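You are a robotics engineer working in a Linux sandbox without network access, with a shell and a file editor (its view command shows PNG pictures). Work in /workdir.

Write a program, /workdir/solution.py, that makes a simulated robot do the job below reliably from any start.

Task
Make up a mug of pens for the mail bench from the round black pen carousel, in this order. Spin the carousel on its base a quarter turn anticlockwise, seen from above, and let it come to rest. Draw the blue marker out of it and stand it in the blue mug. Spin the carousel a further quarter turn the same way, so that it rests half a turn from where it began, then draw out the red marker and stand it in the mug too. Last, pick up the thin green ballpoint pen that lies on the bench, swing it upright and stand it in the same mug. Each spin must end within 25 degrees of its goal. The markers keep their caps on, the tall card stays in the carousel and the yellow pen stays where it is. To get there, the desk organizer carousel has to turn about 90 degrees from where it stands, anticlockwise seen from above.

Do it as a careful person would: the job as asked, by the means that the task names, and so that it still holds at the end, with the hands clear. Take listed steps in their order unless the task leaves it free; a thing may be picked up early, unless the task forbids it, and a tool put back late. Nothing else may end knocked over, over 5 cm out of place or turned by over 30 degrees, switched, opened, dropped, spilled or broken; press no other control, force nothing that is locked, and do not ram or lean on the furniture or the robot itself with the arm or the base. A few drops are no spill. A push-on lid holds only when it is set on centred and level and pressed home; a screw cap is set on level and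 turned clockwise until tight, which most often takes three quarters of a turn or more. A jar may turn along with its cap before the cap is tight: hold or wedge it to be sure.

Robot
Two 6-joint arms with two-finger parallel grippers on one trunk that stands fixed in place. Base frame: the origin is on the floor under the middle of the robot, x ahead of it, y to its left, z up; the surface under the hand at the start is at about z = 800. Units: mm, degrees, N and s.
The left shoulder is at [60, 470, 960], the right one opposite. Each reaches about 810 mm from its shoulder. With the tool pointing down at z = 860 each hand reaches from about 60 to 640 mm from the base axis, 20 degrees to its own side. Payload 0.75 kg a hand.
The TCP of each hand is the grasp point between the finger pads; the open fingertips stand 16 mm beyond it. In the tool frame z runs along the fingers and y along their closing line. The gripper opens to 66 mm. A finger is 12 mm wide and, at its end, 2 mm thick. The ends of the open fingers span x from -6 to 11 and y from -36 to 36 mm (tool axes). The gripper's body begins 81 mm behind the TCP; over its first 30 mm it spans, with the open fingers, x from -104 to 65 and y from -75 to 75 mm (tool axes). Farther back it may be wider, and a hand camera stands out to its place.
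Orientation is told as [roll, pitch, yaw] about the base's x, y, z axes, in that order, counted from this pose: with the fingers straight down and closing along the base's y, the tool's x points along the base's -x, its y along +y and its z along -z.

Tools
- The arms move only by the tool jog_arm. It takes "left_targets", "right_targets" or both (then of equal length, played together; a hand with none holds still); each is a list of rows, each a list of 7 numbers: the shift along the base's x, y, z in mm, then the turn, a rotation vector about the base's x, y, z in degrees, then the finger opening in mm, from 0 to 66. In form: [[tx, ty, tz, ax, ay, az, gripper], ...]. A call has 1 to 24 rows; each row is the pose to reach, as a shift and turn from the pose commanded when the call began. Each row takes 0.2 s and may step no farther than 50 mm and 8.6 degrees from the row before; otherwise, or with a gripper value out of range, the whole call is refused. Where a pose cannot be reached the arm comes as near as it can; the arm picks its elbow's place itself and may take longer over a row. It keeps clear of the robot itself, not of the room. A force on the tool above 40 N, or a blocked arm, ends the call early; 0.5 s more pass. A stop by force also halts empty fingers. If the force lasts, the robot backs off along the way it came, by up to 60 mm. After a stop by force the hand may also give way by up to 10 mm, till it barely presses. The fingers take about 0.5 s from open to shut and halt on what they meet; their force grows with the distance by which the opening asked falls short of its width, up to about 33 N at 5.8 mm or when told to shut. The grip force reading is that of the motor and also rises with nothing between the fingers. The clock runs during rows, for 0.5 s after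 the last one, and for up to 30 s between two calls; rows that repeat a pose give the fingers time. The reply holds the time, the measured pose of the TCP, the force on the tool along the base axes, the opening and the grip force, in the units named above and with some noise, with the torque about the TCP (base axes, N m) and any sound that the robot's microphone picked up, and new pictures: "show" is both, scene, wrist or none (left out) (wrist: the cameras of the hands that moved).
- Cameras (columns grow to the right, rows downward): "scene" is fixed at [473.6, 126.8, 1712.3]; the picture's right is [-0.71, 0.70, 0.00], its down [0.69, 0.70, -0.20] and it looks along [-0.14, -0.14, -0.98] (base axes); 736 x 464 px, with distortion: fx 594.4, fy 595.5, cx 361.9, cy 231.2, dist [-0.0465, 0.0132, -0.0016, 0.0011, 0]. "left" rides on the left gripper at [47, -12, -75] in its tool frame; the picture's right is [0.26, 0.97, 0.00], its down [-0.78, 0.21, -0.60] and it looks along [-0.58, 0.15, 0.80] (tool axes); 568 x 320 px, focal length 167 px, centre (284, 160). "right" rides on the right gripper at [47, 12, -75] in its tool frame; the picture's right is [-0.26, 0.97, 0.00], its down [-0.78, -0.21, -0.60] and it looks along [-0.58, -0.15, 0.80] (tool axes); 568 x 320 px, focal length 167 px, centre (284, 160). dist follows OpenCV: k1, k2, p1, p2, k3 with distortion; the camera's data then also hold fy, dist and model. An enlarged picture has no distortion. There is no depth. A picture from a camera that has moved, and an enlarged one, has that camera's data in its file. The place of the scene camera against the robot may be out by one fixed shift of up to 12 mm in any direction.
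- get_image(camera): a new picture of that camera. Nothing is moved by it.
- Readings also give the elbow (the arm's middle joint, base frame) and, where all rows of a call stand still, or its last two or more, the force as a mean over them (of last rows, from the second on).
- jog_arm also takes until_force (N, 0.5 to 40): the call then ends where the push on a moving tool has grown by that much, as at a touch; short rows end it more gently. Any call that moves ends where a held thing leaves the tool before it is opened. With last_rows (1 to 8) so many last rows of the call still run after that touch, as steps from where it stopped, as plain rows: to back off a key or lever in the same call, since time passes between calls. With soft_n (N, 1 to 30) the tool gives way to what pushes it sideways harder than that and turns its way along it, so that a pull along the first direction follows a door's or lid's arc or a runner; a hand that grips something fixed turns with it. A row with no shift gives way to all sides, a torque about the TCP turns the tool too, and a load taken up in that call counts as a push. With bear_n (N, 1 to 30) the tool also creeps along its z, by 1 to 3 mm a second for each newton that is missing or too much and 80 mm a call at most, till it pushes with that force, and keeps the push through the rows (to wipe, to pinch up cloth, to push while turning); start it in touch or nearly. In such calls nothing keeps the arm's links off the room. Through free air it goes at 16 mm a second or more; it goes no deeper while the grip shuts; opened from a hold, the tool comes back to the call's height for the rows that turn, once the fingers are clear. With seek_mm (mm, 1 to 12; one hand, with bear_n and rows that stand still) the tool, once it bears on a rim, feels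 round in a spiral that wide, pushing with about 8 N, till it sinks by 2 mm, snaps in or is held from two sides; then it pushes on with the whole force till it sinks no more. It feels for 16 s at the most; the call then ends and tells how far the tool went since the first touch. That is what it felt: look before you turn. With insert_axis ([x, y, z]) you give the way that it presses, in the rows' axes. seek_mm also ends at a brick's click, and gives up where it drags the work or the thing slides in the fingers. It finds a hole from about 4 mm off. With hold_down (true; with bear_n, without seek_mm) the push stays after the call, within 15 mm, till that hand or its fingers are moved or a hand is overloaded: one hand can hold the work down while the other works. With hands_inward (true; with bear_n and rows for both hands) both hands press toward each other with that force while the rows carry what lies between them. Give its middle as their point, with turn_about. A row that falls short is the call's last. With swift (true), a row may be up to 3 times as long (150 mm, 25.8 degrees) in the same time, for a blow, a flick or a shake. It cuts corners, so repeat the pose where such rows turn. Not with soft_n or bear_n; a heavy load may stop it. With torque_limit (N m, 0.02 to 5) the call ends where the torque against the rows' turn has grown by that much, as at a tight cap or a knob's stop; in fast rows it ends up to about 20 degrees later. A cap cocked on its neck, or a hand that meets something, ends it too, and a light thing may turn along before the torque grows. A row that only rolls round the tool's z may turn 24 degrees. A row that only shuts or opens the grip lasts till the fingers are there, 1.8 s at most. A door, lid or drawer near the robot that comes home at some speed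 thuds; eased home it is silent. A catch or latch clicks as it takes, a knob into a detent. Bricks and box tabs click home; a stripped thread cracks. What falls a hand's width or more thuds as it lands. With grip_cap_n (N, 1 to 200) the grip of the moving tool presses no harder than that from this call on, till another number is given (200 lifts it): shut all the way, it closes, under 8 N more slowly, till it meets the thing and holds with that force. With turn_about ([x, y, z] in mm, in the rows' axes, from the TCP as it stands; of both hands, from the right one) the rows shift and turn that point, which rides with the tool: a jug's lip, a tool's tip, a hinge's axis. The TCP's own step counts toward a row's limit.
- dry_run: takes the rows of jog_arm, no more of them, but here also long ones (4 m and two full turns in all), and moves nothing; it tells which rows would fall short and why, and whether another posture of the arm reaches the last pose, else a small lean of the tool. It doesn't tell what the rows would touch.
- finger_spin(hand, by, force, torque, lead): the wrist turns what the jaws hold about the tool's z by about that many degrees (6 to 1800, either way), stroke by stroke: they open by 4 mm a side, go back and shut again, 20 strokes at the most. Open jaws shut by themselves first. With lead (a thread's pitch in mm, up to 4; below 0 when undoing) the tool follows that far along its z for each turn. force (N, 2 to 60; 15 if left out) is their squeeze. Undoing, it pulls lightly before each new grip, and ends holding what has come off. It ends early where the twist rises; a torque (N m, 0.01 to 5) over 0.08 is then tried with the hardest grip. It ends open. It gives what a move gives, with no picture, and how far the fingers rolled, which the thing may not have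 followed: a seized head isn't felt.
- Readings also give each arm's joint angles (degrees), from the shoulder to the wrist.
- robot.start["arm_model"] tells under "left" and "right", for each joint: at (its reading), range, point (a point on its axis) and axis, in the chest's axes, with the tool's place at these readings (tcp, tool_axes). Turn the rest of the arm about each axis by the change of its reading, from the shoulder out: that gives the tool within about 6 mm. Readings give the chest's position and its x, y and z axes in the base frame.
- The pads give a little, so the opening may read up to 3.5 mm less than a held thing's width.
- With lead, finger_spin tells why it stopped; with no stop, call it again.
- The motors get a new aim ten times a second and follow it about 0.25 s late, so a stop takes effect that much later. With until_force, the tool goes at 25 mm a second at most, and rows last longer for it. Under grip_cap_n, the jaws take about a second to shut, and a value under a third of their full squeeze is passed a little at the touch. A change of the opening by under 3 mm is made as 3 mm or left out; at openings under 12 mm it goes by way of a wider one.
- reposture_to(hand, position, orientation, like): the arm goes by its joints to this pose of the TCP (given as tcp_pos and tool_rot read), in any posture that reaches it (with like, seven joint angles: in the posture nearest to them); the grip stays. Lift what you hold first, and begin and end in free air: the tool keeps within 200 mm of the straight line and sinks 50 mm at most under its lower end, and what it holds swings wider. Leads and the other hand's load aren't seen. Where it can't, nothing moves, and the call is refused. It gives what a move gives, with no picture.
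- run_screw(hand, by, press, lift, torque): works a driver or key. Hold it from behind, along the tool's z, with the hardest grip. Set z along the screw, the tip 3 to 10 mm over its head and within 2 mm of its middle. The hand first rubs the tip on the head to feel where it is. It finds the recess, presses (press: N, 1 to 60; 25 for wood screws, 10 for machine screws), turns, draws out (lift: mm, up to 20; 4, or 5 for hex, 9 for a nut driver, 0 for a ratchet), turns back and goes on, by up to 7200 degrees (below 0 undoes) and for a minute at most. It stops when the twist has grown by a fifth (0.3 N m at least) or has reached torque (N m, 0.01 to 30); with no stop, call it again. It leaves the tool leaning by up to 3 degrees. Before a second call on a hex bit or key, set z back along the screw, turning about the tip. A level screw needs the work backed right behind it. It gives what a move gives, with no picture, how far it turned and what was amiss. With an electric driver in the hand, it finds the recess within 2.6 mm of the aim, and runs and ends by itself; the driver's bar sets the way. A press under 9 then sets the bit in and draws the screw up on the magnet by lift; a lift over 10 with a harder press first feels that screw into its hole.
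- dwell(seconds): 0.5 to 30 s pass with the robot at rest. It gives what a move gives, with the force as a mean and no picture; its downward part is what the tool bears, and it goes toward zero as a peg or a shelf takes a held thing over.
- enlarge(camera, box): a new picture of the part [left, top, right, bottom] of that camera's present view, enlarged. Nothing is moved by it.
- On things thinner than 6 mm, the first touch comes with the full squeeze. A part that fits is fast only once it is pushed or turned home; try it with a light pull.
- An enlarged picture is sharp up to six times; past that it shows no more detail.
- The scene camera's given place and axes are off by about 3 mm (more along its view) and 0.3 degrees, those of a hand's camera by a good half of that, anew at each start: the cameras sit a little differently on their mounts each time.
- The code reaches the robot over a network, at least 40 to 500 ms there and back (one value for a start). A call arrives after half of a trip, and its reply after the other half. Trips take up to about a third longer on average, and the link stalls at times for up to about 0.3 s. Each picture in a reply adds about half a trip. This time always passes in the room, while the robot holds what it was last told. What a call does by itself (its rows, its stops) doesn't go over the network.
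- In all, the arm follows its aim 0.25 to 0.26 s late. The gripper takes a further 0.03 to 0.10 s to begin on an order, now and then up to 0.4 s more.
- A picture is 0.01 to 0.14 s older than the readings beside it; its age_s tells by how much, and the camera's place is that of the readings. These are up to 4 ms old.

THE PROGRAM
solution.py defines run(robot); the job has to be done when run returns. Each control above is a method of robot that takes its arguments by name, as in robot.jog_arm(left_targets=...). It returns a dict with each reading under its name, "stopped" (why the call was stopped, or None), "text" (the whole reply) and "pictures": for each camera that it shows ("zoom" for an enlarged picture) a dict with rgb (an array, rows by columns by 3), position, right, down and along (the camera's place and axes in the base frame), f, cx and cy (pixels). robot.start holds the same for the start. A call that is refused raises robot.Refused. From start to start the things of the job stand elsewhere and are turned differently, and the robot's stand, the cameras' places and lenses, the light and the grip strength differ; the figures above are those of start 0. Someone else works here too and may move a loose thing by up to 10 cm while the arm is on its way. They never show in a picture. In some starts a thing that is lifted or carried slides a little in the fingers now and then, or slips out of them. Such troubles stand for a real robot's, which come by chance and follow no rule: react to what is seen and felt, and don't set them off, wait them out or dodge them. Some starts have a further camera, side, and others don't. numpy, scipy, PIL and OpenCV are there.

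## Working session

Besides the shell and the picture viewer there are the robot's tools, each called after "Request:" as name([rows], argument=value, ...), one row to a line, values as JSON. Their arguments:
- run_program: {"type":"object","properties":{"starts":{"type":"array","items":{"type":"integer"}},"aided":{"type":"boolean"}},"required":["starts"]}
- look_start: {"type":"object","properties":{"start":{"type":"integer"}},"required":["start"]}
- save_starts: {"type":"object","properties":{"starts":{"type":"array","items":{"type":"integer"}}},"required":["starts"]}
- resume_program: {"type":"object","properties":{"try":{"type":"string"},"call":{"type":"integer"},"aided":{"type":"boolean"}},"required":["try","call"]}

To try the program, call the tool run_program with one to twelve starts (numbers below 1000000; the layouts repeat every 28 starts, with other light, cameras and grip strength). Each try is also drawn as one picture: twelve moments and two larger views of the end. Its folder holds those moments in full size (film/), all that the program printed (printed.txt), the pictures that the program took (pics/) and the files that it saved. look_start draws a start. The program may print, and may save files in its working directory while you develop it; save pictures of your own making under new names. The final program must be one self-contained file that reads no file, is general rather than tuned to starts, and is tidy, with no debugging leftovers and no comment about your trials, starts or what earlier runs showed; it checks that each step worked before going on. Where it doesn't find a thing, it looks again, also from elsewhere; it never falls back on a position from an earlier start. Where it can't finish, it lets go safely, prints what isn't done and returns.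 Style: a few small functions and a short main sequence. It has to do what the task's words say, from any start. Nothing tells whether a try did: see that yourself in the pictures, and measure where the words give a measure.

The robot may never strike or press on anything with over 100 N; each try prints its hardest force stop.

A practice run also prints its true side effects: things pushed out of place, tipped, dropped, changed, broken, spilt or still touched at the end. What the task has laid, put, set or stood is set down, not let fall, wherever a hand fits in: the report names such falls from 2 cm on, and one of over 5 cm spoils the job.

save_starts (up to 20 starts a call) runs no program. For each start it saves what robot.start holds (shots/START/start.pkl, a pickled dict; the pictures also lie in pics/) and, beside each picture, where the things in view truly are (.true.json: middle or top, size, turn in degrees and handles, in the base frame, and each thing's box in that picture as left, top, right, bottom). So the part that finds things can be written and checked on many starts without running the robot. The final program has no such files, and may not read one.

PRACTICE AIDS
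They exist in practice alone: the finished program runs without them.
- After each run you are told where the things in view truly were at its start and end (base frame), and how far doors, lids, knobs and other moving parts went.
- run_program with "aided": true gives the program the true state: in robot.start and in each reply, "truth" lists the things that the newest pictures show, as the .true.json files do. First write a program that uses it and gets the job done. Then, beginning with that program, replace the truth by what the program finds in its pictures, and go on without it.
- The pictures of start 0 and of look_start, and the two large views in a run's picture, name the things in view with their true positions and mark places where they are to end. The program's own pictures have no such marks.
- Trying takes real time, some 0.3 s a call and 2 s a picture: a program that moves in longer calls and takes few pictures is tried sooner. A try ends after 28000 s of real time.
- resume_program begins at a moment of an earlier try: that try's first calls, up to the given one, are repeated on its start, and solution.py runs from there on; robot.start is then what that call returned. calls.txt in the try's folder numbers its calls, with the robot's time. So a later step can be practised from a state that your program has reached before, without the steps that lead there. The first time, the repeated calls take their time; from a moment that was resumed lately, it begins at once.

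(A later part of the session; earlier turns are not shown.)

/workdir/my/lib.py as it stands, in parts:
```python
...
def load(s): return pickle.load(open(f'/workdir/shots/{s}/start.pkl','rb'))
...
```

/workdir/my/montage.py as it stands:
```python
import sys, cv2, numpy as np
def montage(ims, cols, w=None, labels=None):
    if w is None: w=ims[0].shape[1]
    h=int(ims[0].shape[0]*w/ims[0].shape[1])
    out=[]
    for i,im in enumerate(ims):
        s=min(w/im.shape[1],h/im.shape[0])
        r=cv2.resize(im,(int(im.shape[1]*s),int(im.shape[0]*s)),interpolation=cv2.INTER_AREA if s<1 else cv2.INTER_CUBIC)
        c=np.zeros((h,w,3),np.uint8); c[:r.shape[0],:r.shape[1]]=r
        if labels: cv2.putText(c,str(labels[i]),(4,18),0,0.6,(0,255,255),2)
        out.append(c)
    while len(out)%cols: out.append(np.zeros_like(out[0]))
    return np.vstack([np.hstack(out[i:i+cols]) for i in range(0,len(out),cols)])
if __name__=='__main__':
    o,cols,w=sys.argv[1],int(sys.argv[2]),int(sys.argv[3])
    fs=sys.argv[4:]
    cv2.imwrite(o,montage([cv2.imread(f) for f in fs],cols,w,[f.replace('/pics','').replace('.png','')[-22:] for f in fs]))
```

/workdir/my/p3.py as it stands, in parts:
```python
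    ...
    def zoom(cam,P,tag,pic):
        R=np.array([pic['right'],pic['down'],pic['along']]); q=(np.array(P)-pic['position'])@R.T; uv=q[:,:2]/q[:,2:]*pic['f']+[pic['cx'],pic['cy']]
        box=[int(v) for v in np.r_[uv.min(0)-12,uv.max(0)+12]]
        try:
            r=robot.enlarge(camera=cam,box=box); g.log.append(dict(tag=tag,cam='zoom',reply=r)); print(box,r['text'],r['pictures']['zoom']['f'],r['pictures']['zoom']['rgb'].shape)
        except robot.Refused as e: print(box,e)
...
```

View /workdir/start0/pics/000_scene.png

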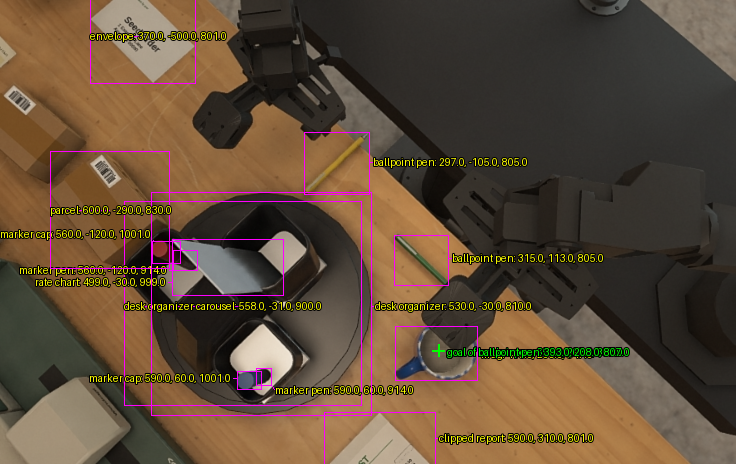

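```bash
cd /workdir && ls runs/005_start0 runs/005_start0/film runs/005_start0/pics | head -80; cat runs/005_start0/printed.txt | head -150; cat shots/0/pics/000_scene.true.json | python3 -c "
import json,sys
for t in json.load(sys.stdin)['things']: print({k:v for k,v in t.items() if k!='box'})"
```

```text
runs/005_start0:
calls.txt
film
film.png
log.pkl
pics
printed.txt
solution.py

runs/005_start0/film:
00_0s.png
01_14s.png
02_27s.png
03_37s.png
04_54s.png
05_71s.png
06_79s.png
07_98s.png
08_111s.png
09_127s.png
10_138s.png
11_153s.png

runs/005_start0/pics:
000_left.json
000_left.png
000_right.json
000_right.png
000_scene.json
000_scene.png
002_scene.json
002_scene.png
023_scene.json
023_scene.png
026_scene.json
026_scene.png
031_left.json
031_left.png
034_left.json
034_left.png
037_left.json
037_left.png
039_left.json
039_left.png
040_scene.json
040_scene.png
047_right.json
047_right.png
048_zoom.json
048_zoom.png
049_scene.json
049_scene.png
052_right.json
052_right.png
059_right.json
059_right.png
060_scene.json
060_scene.png
078_scene.json
078_scene.png
082_scene.json
082_scene.png
086_left.json
086_left.png
090_left.json
090_left.png
092_left.json
092_left.png
095_left.json
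095_left.png
096_scene.json
096_scene.png
103_right.json
103_right.png
104_zoom.json
104_zoom.png
105_scene.json
105_scene.png
108_right.json
108_right.png
  at left [ 250  330 1100] err [-0.3  0.   0.5] [-0.   0.7  0.1] n 0 J [37.1, -29.0, 0.0, 110.1, -0.8, 89.5, 7.1]
  at right [ 357.   33. 1032.] err [ 1.2 -3.7  0.7] [-0.3  0.1  0.4] n 0 J [73.3, 28.2, 0.0, 70.0, -52.4, 63.6, 79.5]
  at right [ 445.   48. 1032.] err [ 0.8  0.  -7.6] [-0.6  0.4 -0. ] n 3 J [65.0, 41.4, 0.0, 48.6, -46.9, 63.3, 66.5]
angle [0.0]
0 angle [0.0] [-2.  1.  0.] [-0.8, -2.4, -9.3] [-39.8, 66.3, 61.1]
15 angle [11.2] [0. 2. 9.] [12.3, 24.6, 4.7] [-37.3, 59.6, 58.8]
30 angle [30.0] [ 0. -2.  5.] [9.5, 20.1, 3.6] [-35.2, 51.0, 55.0]
45 angle [45.8] [-0.  0.  1.] [10.3, 19.0, 2.9] [-32.4, 44.0, 48.8]
60 angle [62.3] [ 1. -0.  0.] [11.1, 16.6, 2.2] [-26.0, 38.6, 37.7]
75 angle [75.1] [-1. -1.  1.] [11.7, 15.1, 2.9] [-17.3, 34.3, 24.4]
90 angle [90.7] [-0. -2.  1.] [5.1, 7.4, 1.3] [-5.2, 32.2, 7.8]
angle [90.7]
angle [90.7]
     marker pen [439.0, 29.0, 914.0] tilt 0 yaw -89.0 [826.0, 1002.0]
     marker pen [620.0, 1.0, 914.0] tilt 0 yaw -89.0 [826.0, 1002.0]
     rate chart [530.0, -61.0, 999.0] tilt 9 yaw -179.0 [826.0, 1172.0]
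     marker cap [439.0, 29.0, 1001.0] tilt 0 yaw -89.0 [976.0, 1026.0]
     marker cap [620.0, 1.0, 1001.0] tilt 0 yaw -89.0 [976.0, 1026.0]
  at right [ 250  -30 1030] err [-1.5  0.5  0.5] [ 0.  -0.2  0.1] n 1 J [66.1, 0.2, 0.0, 104.6, 3.2, 35.2, -5.0]
  at left [ 386.   59. 1135.] err [-1.3  4.  -0.7] [ 0.1 -0.3 -0.3] n 0 J [61.6, 1.4, 0.0, 93.3, -46.6, 39.4, 56.3]
  at left [ 386.   59. 1055.] err [ 1.2 -0.2 -0.7] [-0.1 -0.2  0. ] n 1 J [61.7, 5.5, 0.0, 103.9, -64.0, 31.1, 77.7]
  at left [ 439.   29. 1020.] err [-0.1 -0.6 -0.5] [ 0.4  0.1 -0. ] n 1 J [57.4, 17.0, 0.0, 94.4, -64.7, 26.7, 76.9]
gap 17.6 33.1
     marker pen [433.0, 17.0, 915.0] tilt 0 yaw -93.0 [827.0, 1004.0]
     marker pen [620.0, 1.0, 914.0] tilt 0 yaw -89.0 [826.0, 1002.0]
     marker cap [432.0, 17.0, 1003.0] tilt 0 yaw -93.0 [978.0, 1028.0]
     rate chart [530.0, -61.0, 999.0] tilt 9 yaw -179.0 [826.0, 1172.0]
     marker cap [620.0, 1.0, 1001.0] tilt 0 yaw -89.0 [976.0, 1026.0]
  at left [ 439.   29. 1210.] err [ 1.  -1.6 -1.3] [ 0.1  0.1 -0.2] n 0 J [57.3, 14.8, 0.0, 60.8, -30.8, 52.0, 34.9]
     marker pen [438.0, 19.0, 1107.0] tilt 1 yaw -92.0 [1019.0, 1195.0]
     marker pen [620.0, 1.0, 914.0] tilt 0 yaw -89.0 [826.0, 1002.0]
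     marker cap [436.0, 19.0, 1194.0] tilt 1 yaw -92.0 [1169.0, 1219.0]
     rate chart [530.0, -61.0, 999.0] tilt 9 yaw -179.0 [826.0, 1172.0]
     marker cap [620.0, 1.0, 1001.0] tilt 0 yaw -89.0 [976.0, 1026.0]
  at left [ 423.  220. 1200.] err [-0.3  0.2  1.2] [-0.2  0.  -0. ] n 1 J [47.6, -10.6, 0.0, 91.0, -36.2, 56.9, 49.3]
  at left [ 423.  220. 1105.] err [-1.6  0.7  0.5] [-0.1 -0.1 -0.1] n 2 J [47.7, -11.0, 0.0, 109.8, -46.7, 43.0, 65.2]
want foot [404.14145662 212.45734724 912.        ] centre [412.68185177 215.87409138 999.51792679] cap [ 421.12519698  219.2520089  1086.04133169]
     marker pen [410.0, 207.0, 1002.0] tilt 5 yaw -72.0 [913.0, 1090.0]
     marker pen [620.0, 1.0, 914.0] tilt 0 yaw -89.0 [826.0, 1002.0]
     marker cap [417.0, 211.0, 1088.0] tilt 5 yaw -72.0 [1063.0, 1114.0]
     rate chart [530.0, -61.0, 999.0] tilt 9 yaw -179.0 [826.0, 1172.0]
     marker cap [620.0, 1.0, 1001.0] tilt 0 yaw -89.0 [976.0, 1026.0]
  at left [ 423.  220. 1003.] err [ 1.   0.  -0.6] [-0.2 -0.1  0.1] n 1 J [47.4, -4.1, 0.0, 123.3, -69.8, 31.8, 93.9]
want centre [412.68185177 215.87409138 897.51792679] [0.4, 0.4, 5.8]
     marker pen [408.0, 205.0, 895.0] tilt 7 yaw -72.0 [807.0, 984.0]
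     marker pen [620.0, 1.0, 914.0] tilt 0 yaw -89.0 [826.0, 1002.0]
     marker cap [417.0, 209.0, 982.0] tilt 7 yaw -72.0 [956.0, 1008.0]
     rate chart [530.0, -61.0, 999.0] tilt 9 yaw -179.0 [826.0, 1172.0]
     marker cap [620.0, 1.0, 1001.0] tilt 0 yaw -89.0 [976.0, 1026.0]
     marker pen [412.0, 213.0, 886.0] tilt 32 yaw -102.0 [805.0, 968.0]
     marker pen [620.0, 1.0, 914.0] tilt 0 yaw -89.0 [826.0, 1002.0]
     marker cap [455.0, 230.0, 961.0] tilt 32 yaw -102.0 [932.0, 989.0]
     rate chart [530.0, -61.0, 999.0] tilt 9 yaw -179.0 [826.0, 1172.0]
     marker cap [620.0, 1.0, 1001.0] tilt 0 yaw -89.0 [976.0, 1026.0]
     marker pen [412.0, 213.0, 886.0] tilt 32 yaw -102.0 [805.0, 968.0]
     marker pen [620.0, 1.0, 914.0] tilt 0 yaw -89.0 [826.0, 1002.0]
     marker cap [455.0, 230.0, 961.0] tilt 32 yaw -102.0 [932.0, 989.0]
     rate chart [530.0, -61.0, 999.0] tilt 9 yaw -179.0 [826.0, 1172.0]
     marker cap [620.0, 1.0, 1001.0] tilt 0 yaw -89.0 [976.0, 1026.0]
  at right [ 392. -163. 1033.] err [-1.1 -0.4  0.1] [-0.   0.1 -0. ] n 1 J [45.4, -6.5, 0.0, 113.9, -12.5, 28.6, 17.0]
  at right [ 464. -109. 1033.] err [ 0.2  0.1 -0.1] [ 0.  -0.4 -0.1] n 1 J [43.6, 9.8, 0.0, 94.1, -9.3, 31.4, 12.5]
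angle [90.7]
90 angle [90.7] [-1.  1.  1.] [-13.6, -12.0, -5.3] [-7.5, 32.1, 9.9]
105 angle [106.3] [ 0. -0. -0.] [-16.1, -9.4, -5.2] [6.0, 33.8, -7.7]
120 angle [121.6] [ 1.  0. -2.] [-16.1, -10.7, -5.8] [14.0, 35.9, -20.1]
135 angle [135.1] [-1. -0.  1.] [-18.5, -9.1, -4.8] [21.4, 40.2, -30.0]
150 angle [151.1] [ 2.  1. -2.] [-21.0, -10.9, -6.1] [24.1, 46.0, -35.6]
165 angle [165.3] [-0.  0. -1.] [-24.6, -12.6, -7.0] [27.6, 52.0, -40.4]
180 angle [179.2] [ 0. -1.  0.] [-28.5, -14.0, -7.4] [30.2, 56.7, -43.9]
angle [179.2]
angle [179.2]
     marker pen [412.0, 213.0, 886.0] tilt 32 yaw -102.0 [805.0, 968.0]
     marker pen [501.0, 61.0, 914.0] tilt 0 yaw -1.0 [826.0, 1002.0]
     rate chart [562.0, -30.0, 999.0] tilt 9 yaw -91.0 [826.0, 1172.0]
     marker cap [501.0, 61.0, 1001.0] tilt 0 yaw -1.0 [976.0, 1026.0]
     marker cap [455.0, 230.0, 961.0] tilt 32 yaw -102.0 [932.0, 989.0]
  at right [ 250  -30 1030] err [-0.6 -1.3  5.4] [ 0.7 -0.3  0.2] n 2 J [65.7, -0.5, 0.0, 104.8, 4.1, 35.1, -6.1]
  at left [ 457.  102. 1135.] err [-3.3  2.8  2.2] [-0.3 -0.2  0.2] n 0 J [42.9, 0.8, 0.0, 93.7, -0.4, 25.1, 0.5]
  at left [ 457.  102. 1055.] err [-0.4  0.3 -0.5] [-0.1 -0.1  0. ] n 1 J [42.9, 4.8, 0.0, 104.7, -0.6, 10.5, 0.6]
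  at left [ 501.   61. 1020.] err [ 0.6 -0.7  0.3] [-0.2 -0.1 -0. ] n 1 J [42.8, 17.9, 0.0, 93.1, 0.8, 8.9, -0.8]
gap 17.4 33.3
     marker pen [412.0, 213.0, 886.0] tilt 32 yaw -102.0 [805.0, 968.0]
     marker pen [499.0, 59.0, 914.0] tilt 2 yaw -1.0 [826.0, 1003.0]
     marker cap [497.0, 57.0, 1001.0] tilt 2 yaw -1.0 [976.0, 1027.0]
     rate chart [562.0, -30.0, 999.0] tilt 9 yaw -91.0 [826.0, 1172.0]
     marker cap [455.0, 230.0, 961.0] tilt 32 yaw -102.0 [932.0, 989.0]
  at left [ 501.   61. 1210.] err [ 2.9 -2.2 -1.3] [0.2 0.1 0.2] n 0 J [42.9, 16.6, 0.0, 58.1, -0.5, 45.4, 0.4]
     marker pen [412.0, 213.0, 886.0] tilt 32 yaw -102.0 [805.0, 968.0]
     marker pen [500.0, 59.0, 1102.0] tilt 2 yaw 0.0 [1014.0, 1191.0]
     marker cap [498.0, 56.0, 1189.0] tilt 2 yaw 0.0 [1164.0, 1215.0]
     rate chart [562.0, -30.0, 999.0] tilt 9 yaw -91.0 [826.0, 1172.0]
     marker cap [455.0, 230.0, 961.0] tilt 32 yaw -102.0 [932.0, 989.0]
  at left [ 388.  176. 1200.] err [0.6 0.5 1.3] [-0.1  0.  -0.1] n 1 J [28.6, -10.5, 0.0, 90.8, 36.5, 57.2, -49.5]
  at left [ 388.  176. 1105.] err [-1.1  0.2 -0.2] [-0.1  0.1  0.2] n 2 J [28.9, -10.9, 0.0, 109.8, 46.6, 42.8, -64.9]
want foot [391.28944763 196.12254191 912.        ] centre [389.97823728 187.01797068 999.51792679] cap [ 388.68192706  178.01686048 1086.04133169]
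     marker pen [412.0, 213.0, 886.0] tilt 32 yaw -102.0 [805.0, 968.0]
     marker pen [399.0, 169.0, 995.0] tilt 8 yaw -23.0 [906.0, 1083.0]
     marker cap [388.0, 176.0, 1081.0] tilt 8 yaw -23.0 [1055.0, 1107.0]
     marker cap [455.0, 230.0, 961.0] tilt 32 yaw -102.0 [932.0, 989.0]
     rate chart [562.0, -30.0, 999.0] tilt 9 yaw -91.0 [826.0, 1172.0]
  at left [ 388.  176. 1003.] err [ 0.5  0.1 -0.8] [0.1 0.2 0.1] n 1 J [28.8, -4.0, 0.0, 123.1, 69.0, 32.0, -93.1]
want centre [389.97823728 187.01797068 897.51792679] [-0.2, 1.2, 3.8]
     marker pen [412.0, 213.0, 886.0] tilt 32 yaw -101.0 [805.0, 967.0]
     marker pen [405.0, 161.0, 891.0] tilt 14 yaw -22.0 [802.0, 979.0]
     marker cap [391.0, 177.0, 975.0] tilt 14 yaw -22.0 [948.0, 1002.0]
     marker cap [455.0, 230.0, 961.0] tilt 32 yaw -101.0 [932.0, 989.0]
     rate chart [562.0, -30.0, 999.0] tilt 9 yaw -91.0 [826.0, 1172.0]
     marker pen [412.0, 213.0, 886.0] tilt 32 yaw -101.0 [805.0, 967.0]
     marker pen [401.0, 160.0, 887.0] tilt 16 yaw -22.0 [799.0, 975.0]
     marker cap [384.0, 175.0, 971.0] tilt 16 yaw -22.0 [944.0, 998.0]
     marker cap [455.0, 229.0, 961.0] tilt 32 yaw -101.0 [932.0, 989.0]
     rate chart [562.0, -30.0, 999.0] tilt 9 yaw -91.0 [826.0, 1172.0]
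     marker pen [412.0, 213.0, 886.0] tilt 32 yaw -101.0 [805.0, 967.0]
     marker pen [367.0, 154.0, 815.0] tilt 86 yaw 61.0 [797.0, 833.0]
     marker cap [455.0, 229.0, 961.0] tilt 32 yaw -101.0 [932.0, 989.0]
     marker cap [286.0, 187.0, 821.0] tilt 86 yaw 61.0 [806.0, 836.0]
     rate chart [562.0, -30.0, 999.0] tilt 9 yaw -91.0 [826.0, 1172.0]
{'name': 'desk organizer carousel', 'centre': [558.0, -31.0, 900.0], 'moves': 'turns', 'axis': [0.0, 0.0, 1.0], 'pivot': [530.0, -30.0, 820.0], 'now': 0.0, 'shut_open': [0.0, 360.0]}
{'name': 'marker pen', 'centre': [590.0, 60.0, 914.0], 'size': [17.0, 17.0, 176.0], 'yaw': -180.0, 'tilt': 0, 'foot_top_z': [826.0, 1002.0]}
{'name': 'mug', 'top': [393.0, 208.0, 807.0], 'size': [51.0, 51.0], 'yaw': -16.0}
{'name': 'marker pen', 'centre': [560.0, -120.0, 914.0], 'size': [17.0, 17.0, 176.0], 'yaw': -180.0, 'tilt': 0, 'foot_top_z': [826.0, 1002.0]}
{'name': 'ballpoint pen', 'centre': [315.0, 113.0, 805.0], 'size': [140.0, 10.0, 10.0], 'yaw': 91.0, 'tilt': 0, 'foot_top_z': [800.0, 810.0]}
{'name': 'rate chart', 'centre': [499.0, -30.0, 999.0], 'size': [70.0, 2.0, 350.0], 'yaw': 90.0, 'tilt': 9, 'foot_top_z': [826.0, 1172.0]}
{'name': 'ballpoint pen', 'centre': [297.0, -105.0, 805.0], 'size': [140.0, 10.0, 10.0], 'yaw': -180.0, 'tilt': 0, 'foot_top_z': [800.0, 810.0]}
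{'name': 'marker cap', 'centre': [560.0, -120.0, 1001.0], 'size': [19.0, 19.0, 50.0], 'yaw': -180.0, 'tilt': 0, 'foot_top_z': [976.0, 1026.0]}
{'name': 'mug', 'centre': [410.0, 203.0, 847.0], 'size': [116.0, 78.0, 95.0], 'yaw': -16.0, 'tilt': 0, 'foot_top_z': [800.0, 895.0], 'handles': [[462.0, 189.0, 855.0]]}
{'name': 'desk organizer', 'centre': [530.0, -30.0, 810.0], 'size': [330.0, 330.0, 20.0], 'yaw': 90.0, 'tilt': 0, 'foot_top_z': [800.0, 820.0]}
{'name': 'marker cap', 'centre': [590.0, 60.0, 1001.0], 'size': [19.0, 19.0, 50.0], 'yaw': -180.0, 'tilt': 0, 'foot_top_z': [976.0, 1026.0]}
{'name': 'parcel', 'centre': [600.0, -290.0, 830.0], 'size': [140.0, 100.0, 60.0], 'yaw': -94.0, 'tilt': 0, 'foot_top_z': [800.0, 860.0]}
{'name': 'envelope', 'centre': [370.0, -500.0, 801.0], 'size': [165.0, 92.0, 1.0], 'yaw': 90.0, 'tilt': 0, 'foot_top_z': [800.0, 801.0]}
{'name': 'clipped report', 'centre': [590.0, 310.0, 801.0], 'size': [140.0, 200.0, 3.0], 'yaw': -180.0, 'tilt': 0, 'foot_top_z': [800.0, 803.0]}
```

```bash
cd /workdir && P=runs/005_start0/pics && python3 my/montage.py /tmp/m1.png 3 568 $P/031_left.png $P/034_left.png $P/037_left.png $P/039_left.png $P/047_right.png $P/052_right.png $P/059_right.png $P/086_left.png $P/090_left.png $P/095_left.png $P/103_right.png $P/108_right.png; cat runs/005_start0/calls.txt | head -30
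```

```text
1 1.9 s jog_arm
2 2.3 s get_image
3 5.1 s jog_arm
4 7.3 s jog_arm
5 8.6 s jog_arm
6 9.8 s jog_arm
7 11.1 s jog_arm
8 12.3 s jog_arm
9 14.1 s jog_arm
10 16.5 s jog_arm
11 19.1 s jog_arm
12 21.2 s jog_arm
13 23.4 s jog_arm
14 25.5 s jog_arm
15 27.5 s jog_arm
16 30.3 s dwell
17 32.5 s jog_arm
18 32.8 s get_image
19 35.2 s jog_arm
20 36.4 s jog_arm
21 36.8 s get_image
22 39.5 s jog_arm
23 40.9 s jog_arm
24 42.1 s jog_arm
25 42.5 s get_image
26 44.8 s jog_arm
27 46.0 s jog_arm
28 46.4 s get_image
29 48.5 s jog_arm
30 48.9 s get_image
```

View /tmp/m1.png

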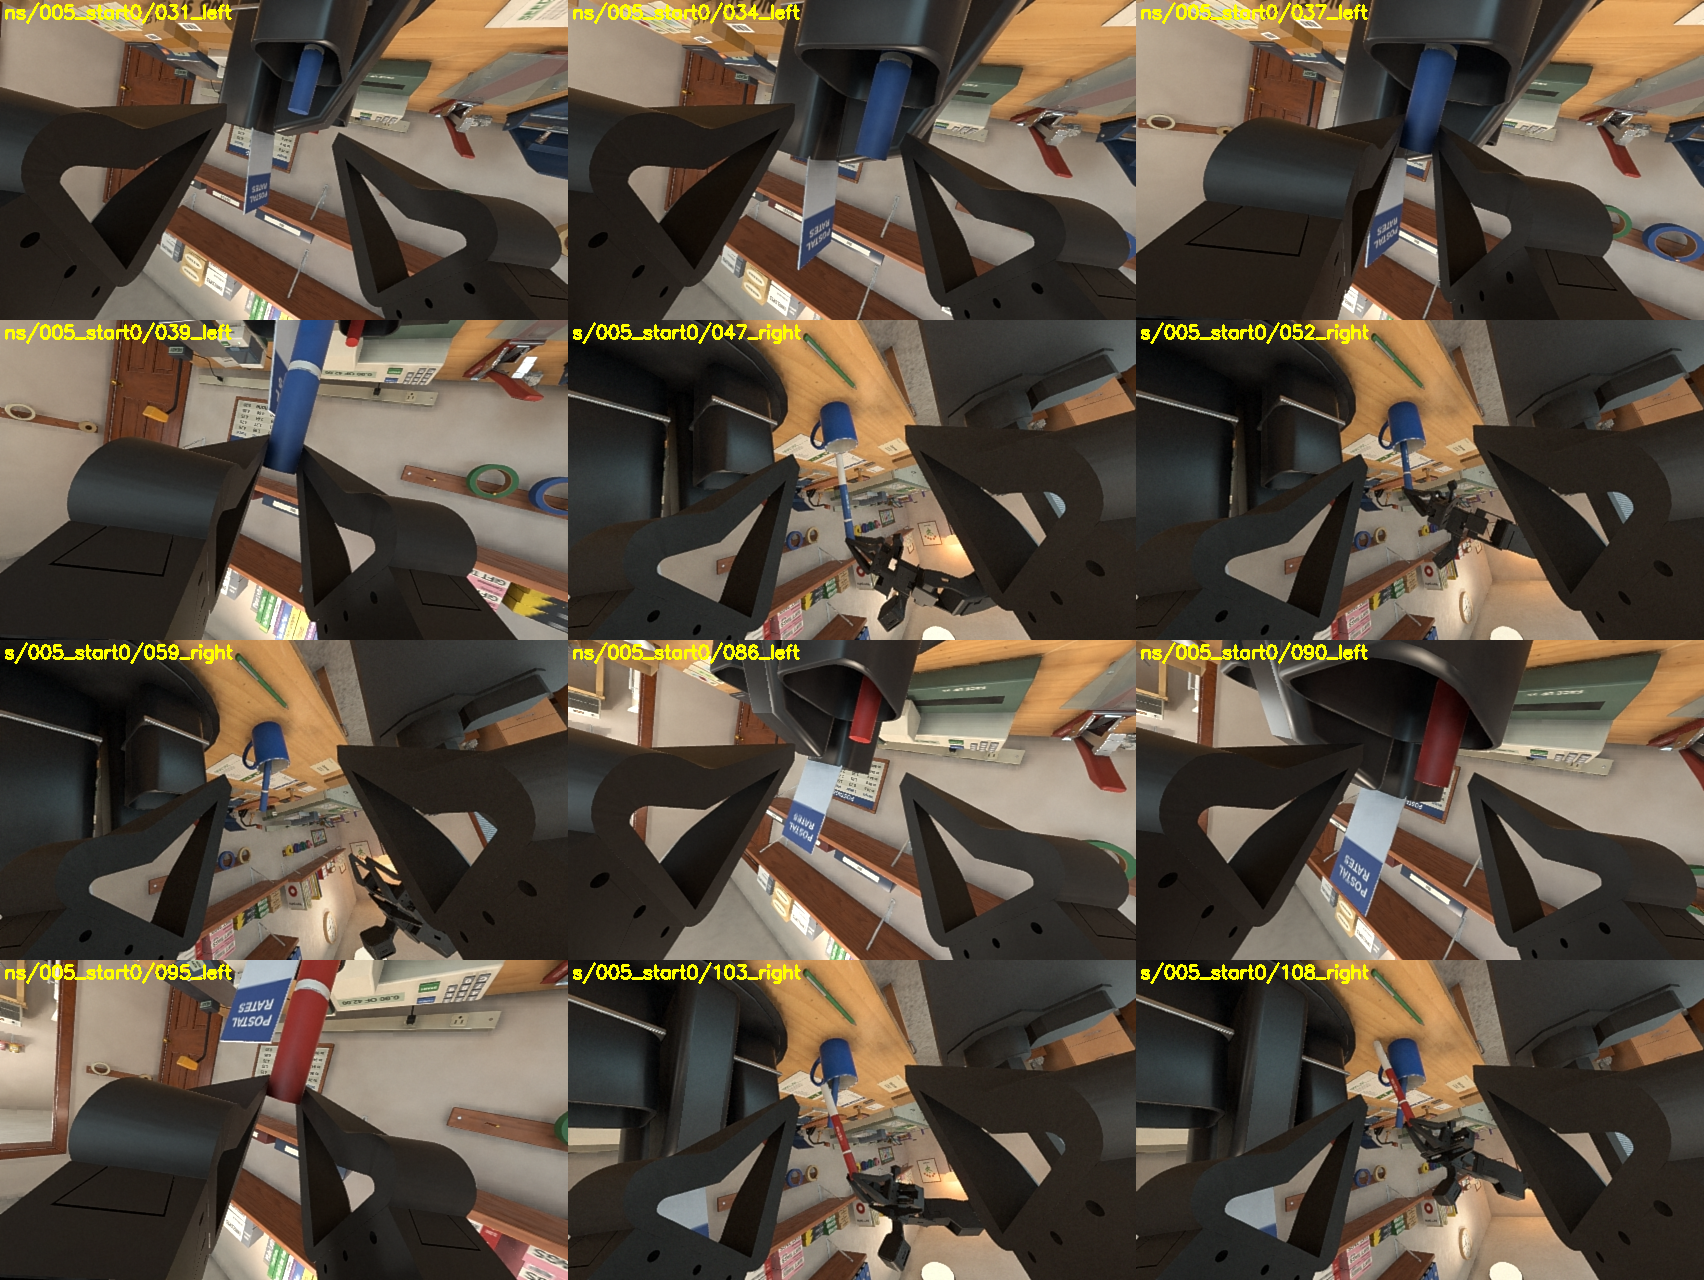

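View /workdir/runs/005_start0/film.png

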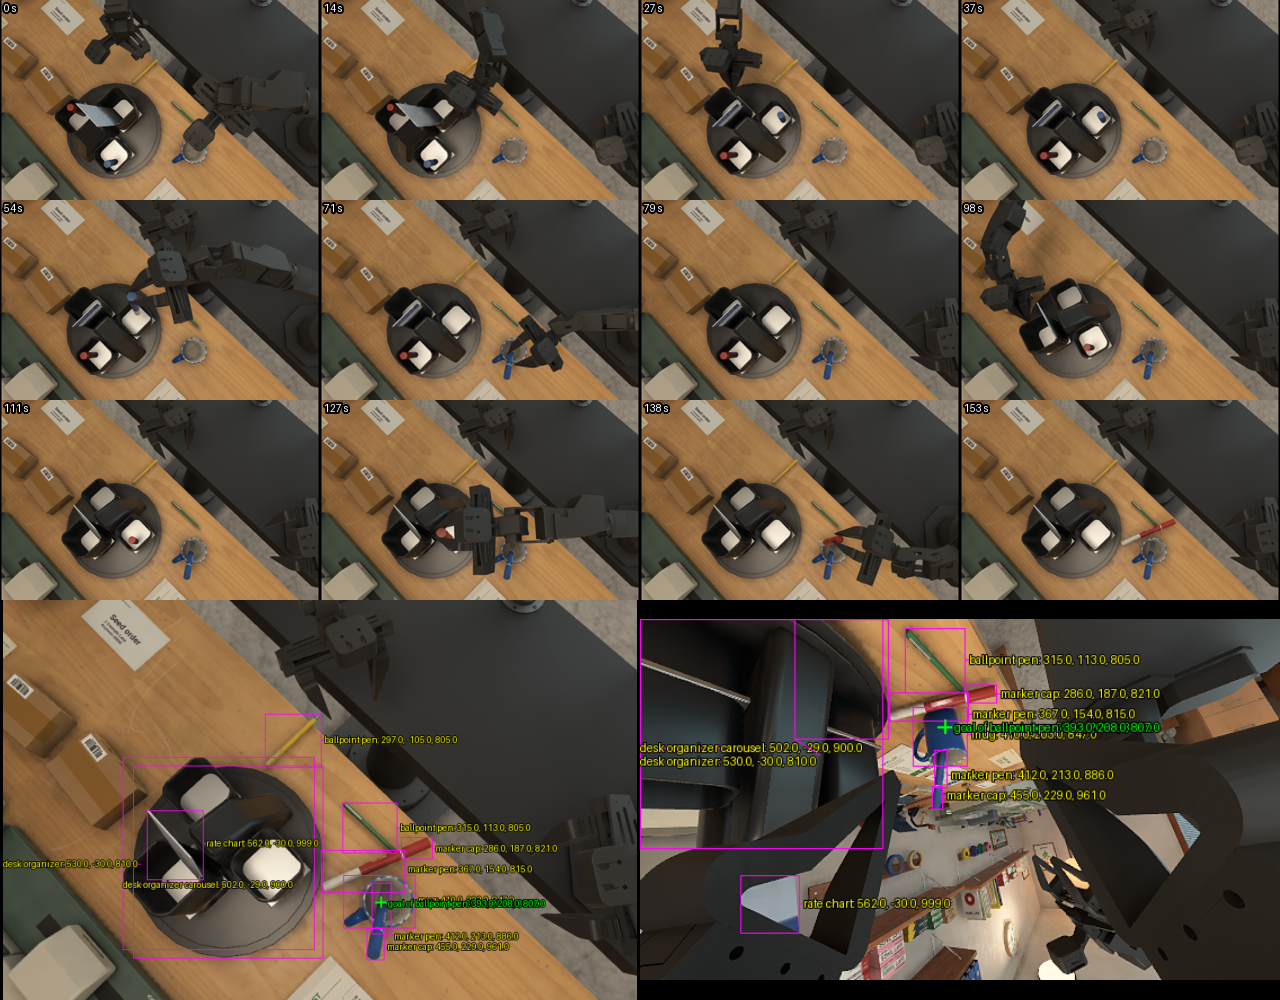

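```bash
cd /workdir && python3 - <<'E'
import json,glob
for f in sorted(glob.glob('runs/006_start0/pics/*zoom.json'))[:8]:
    d=json.load(open(f)); import cv2; print(f, cv2.imread(f[:-4]+'png').shape, {k:d[k] for k in d if k not in('right','down','along')})
import pickle
d=pickle.load(open('shots/0/start.pkl','rb'))
print(d.keys())
for j in d['arm_model']['left']['joints'] if 'joints' in d['arm_model']['left'] else [d['arm_model']['left']]: print(j)
E
cat my/p3.py | head -40
```

```text
runs/006_start0/pics/121_zoom.json (320, 568, 3) {'position': [208.2, -105.4, 1061.1], 'f': 904.1, 'cx': 378.7, 'cy': 584.6, 'age_s': 0.085}
runs/006_start0/pics/122_zoom.json (320, 568, 3) {'position': [208.2, -105.4, 1061.1], 'f': 685.6, 'cx': 347.6, 'cy': 631.8, 'age_s': 0.111}
runs/006_start0/pics/124_zoom.json (320, 568, 3) {'position': [208.2, -105.4, 1061.1], 'f': 876.7, 'cx': 341.7, 'cy': 419.7, 'age_s': 0.084}
runs/006_start0/pics/125_zoom.json (320, 568, 3) {'position': [208.2, -105.4, 1061.1], 'f': 764.0, 'cx': 357.1, 'cy': 205.7, 'age_s': 0.09}
runs/006_start0/pics/127_zoom.json (461, 736, 3) {'position': [473.6, 126.8, 1712.3], 'f': 2239.2, 'cx': 119.7, 'cy': 23.2, 'age_s': 0.09}
runs/006_start0/pics/128_zoom.json (461, 736, 3) {'position': [473.6, 126.8, 1712.3], 'f': 2767.4, 'cx': -51.1, 'cy': -390.3, 'age_s': 0.096}
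runs/006_start0/pics/129_zoom.json (461, 736, 3) {'position': [473.6, 126.8, 1712.3], 'f': 577.8, 'cx': 363.0, 'cy': 228.6, 'age_s': 0.079}
runs/006_start0/pics/130_zoom.json (461, 736, 3) {'position': [473.6, 126.8, 1712.3], 'f': 9124.6, 'cx': 1242.1, 'cy': 632.2, 'age_s': 0.105}
dict_keys(['stopped', 'text', 'time_s', 'left_tcp_pos', 'left_tool_rot', 'left_force', 'left_torque', 'left_finger_gap', 'left_grasp_force', 'left_joint angles', 'left_elbow', 'right_tcp_pos', 'right_tool_rot', 'right_force', 'right_torque', 'right_finger_gap', 'right_grasp_force', 'right_joint angles', 'right_elbow', 'chest position', 'chest axes', 'pictures', 'arm_model'])
{'at': [50.24, 8.59, 0.0, 71.83, -0.01, 100.21, 50.17], 'range': [[-175.0, 175.0], [-104.0, 70.0], [0.0, 0.0], [2.0, 178.0], [-175.0, 175.0], [-105.0, 126.0], [-175.0, 175.0]], 'point': [[60.0, 470.0, -48.0], [60.0, 470.0, 0.0], [60.0, 470.0, 0.0], [126.3, 390.3, 287.7], [252.4, 238.7, 321.0], [315.5, 162.9, 337.6], [314.8, 163.7, 232.9]], 'axis': [[0.0, 0.0, -1.0], [0.7688, 0.6395, 0.0], [0.0, 0.0, 0.0], [0.7688, 0.6395, 0.0], [-0.6306, 0.7581, -0.1664], [0.7688, 0.6395, 0.0002], [0.0069, -0.0085, 0.9999]], 'slides': [False, False, False, False, False, False, False], 'tcp': [314.2, 164.6, 137.9], 'tool_axes': [[-1.0, 0.0004, 0.0061], [0.0005, 1.0, 0.0085], [-0.0061, 0.0085, -0.9999]]}
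def run(robot):
    g=Rig(robot)
    from itertools import count
    def zoom(cam,P,tag,pic):
        R=np.array([pic['right'],pic['down'],pic['along']]); q=(np.array(P)-pic['position'])@R.T; uv=q[:,:2]/q[:,2:]*pic['f']+[pic['cx'],pic['cy']]
        box=[int(v) for v in np.r_[uv.min(0)-12,uv.max(0)+12]]
        try:
            r=robot.enlarge(camera=cam,box=box); g.log.append(dict(tag=tag,cam='zoom',reply=r)); print(box,r['text'],r['pictures']['zoom']['f'],r['pictures']['zoom']['rgb'].shape)
        except robot.Refused as e: print(box,e)
    pic=g.snap('right')['pictures']['right']
    zoom('right',[[286,187,821],[450,120,810]],'red',pic)
    zoom('right',[[315,43,805],[315,183,805]],'pen',pic)
    zoom('right',[[393,208,800],[393,208,900]],'mug',pic)
    zoom('right',[[455,229,990],[412,213,886]],'blue',pic)
    pic=g.snap('scene')['pictures']['scene']
    zoom('scene',[[270,187,821],[450,120,810],[315,43,805]],'red',pic)
    zoom('scene',[[393,208,800],[455,229,990],[350,208,900]],'mug',pic)
    for box in ([0,0,736,464],[-50,-50,100,100],[300,200,310,210],[100,0,200,464]):
        try: r=robot.enlarge(camera='scene',box=box); print(box,r['text'],{k:(v if k!='rgb' else v.shape) for k,v in r['pictures']['zoom'].items()})
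        except robot.Refused as e: print(box,e)
    g.save()
```

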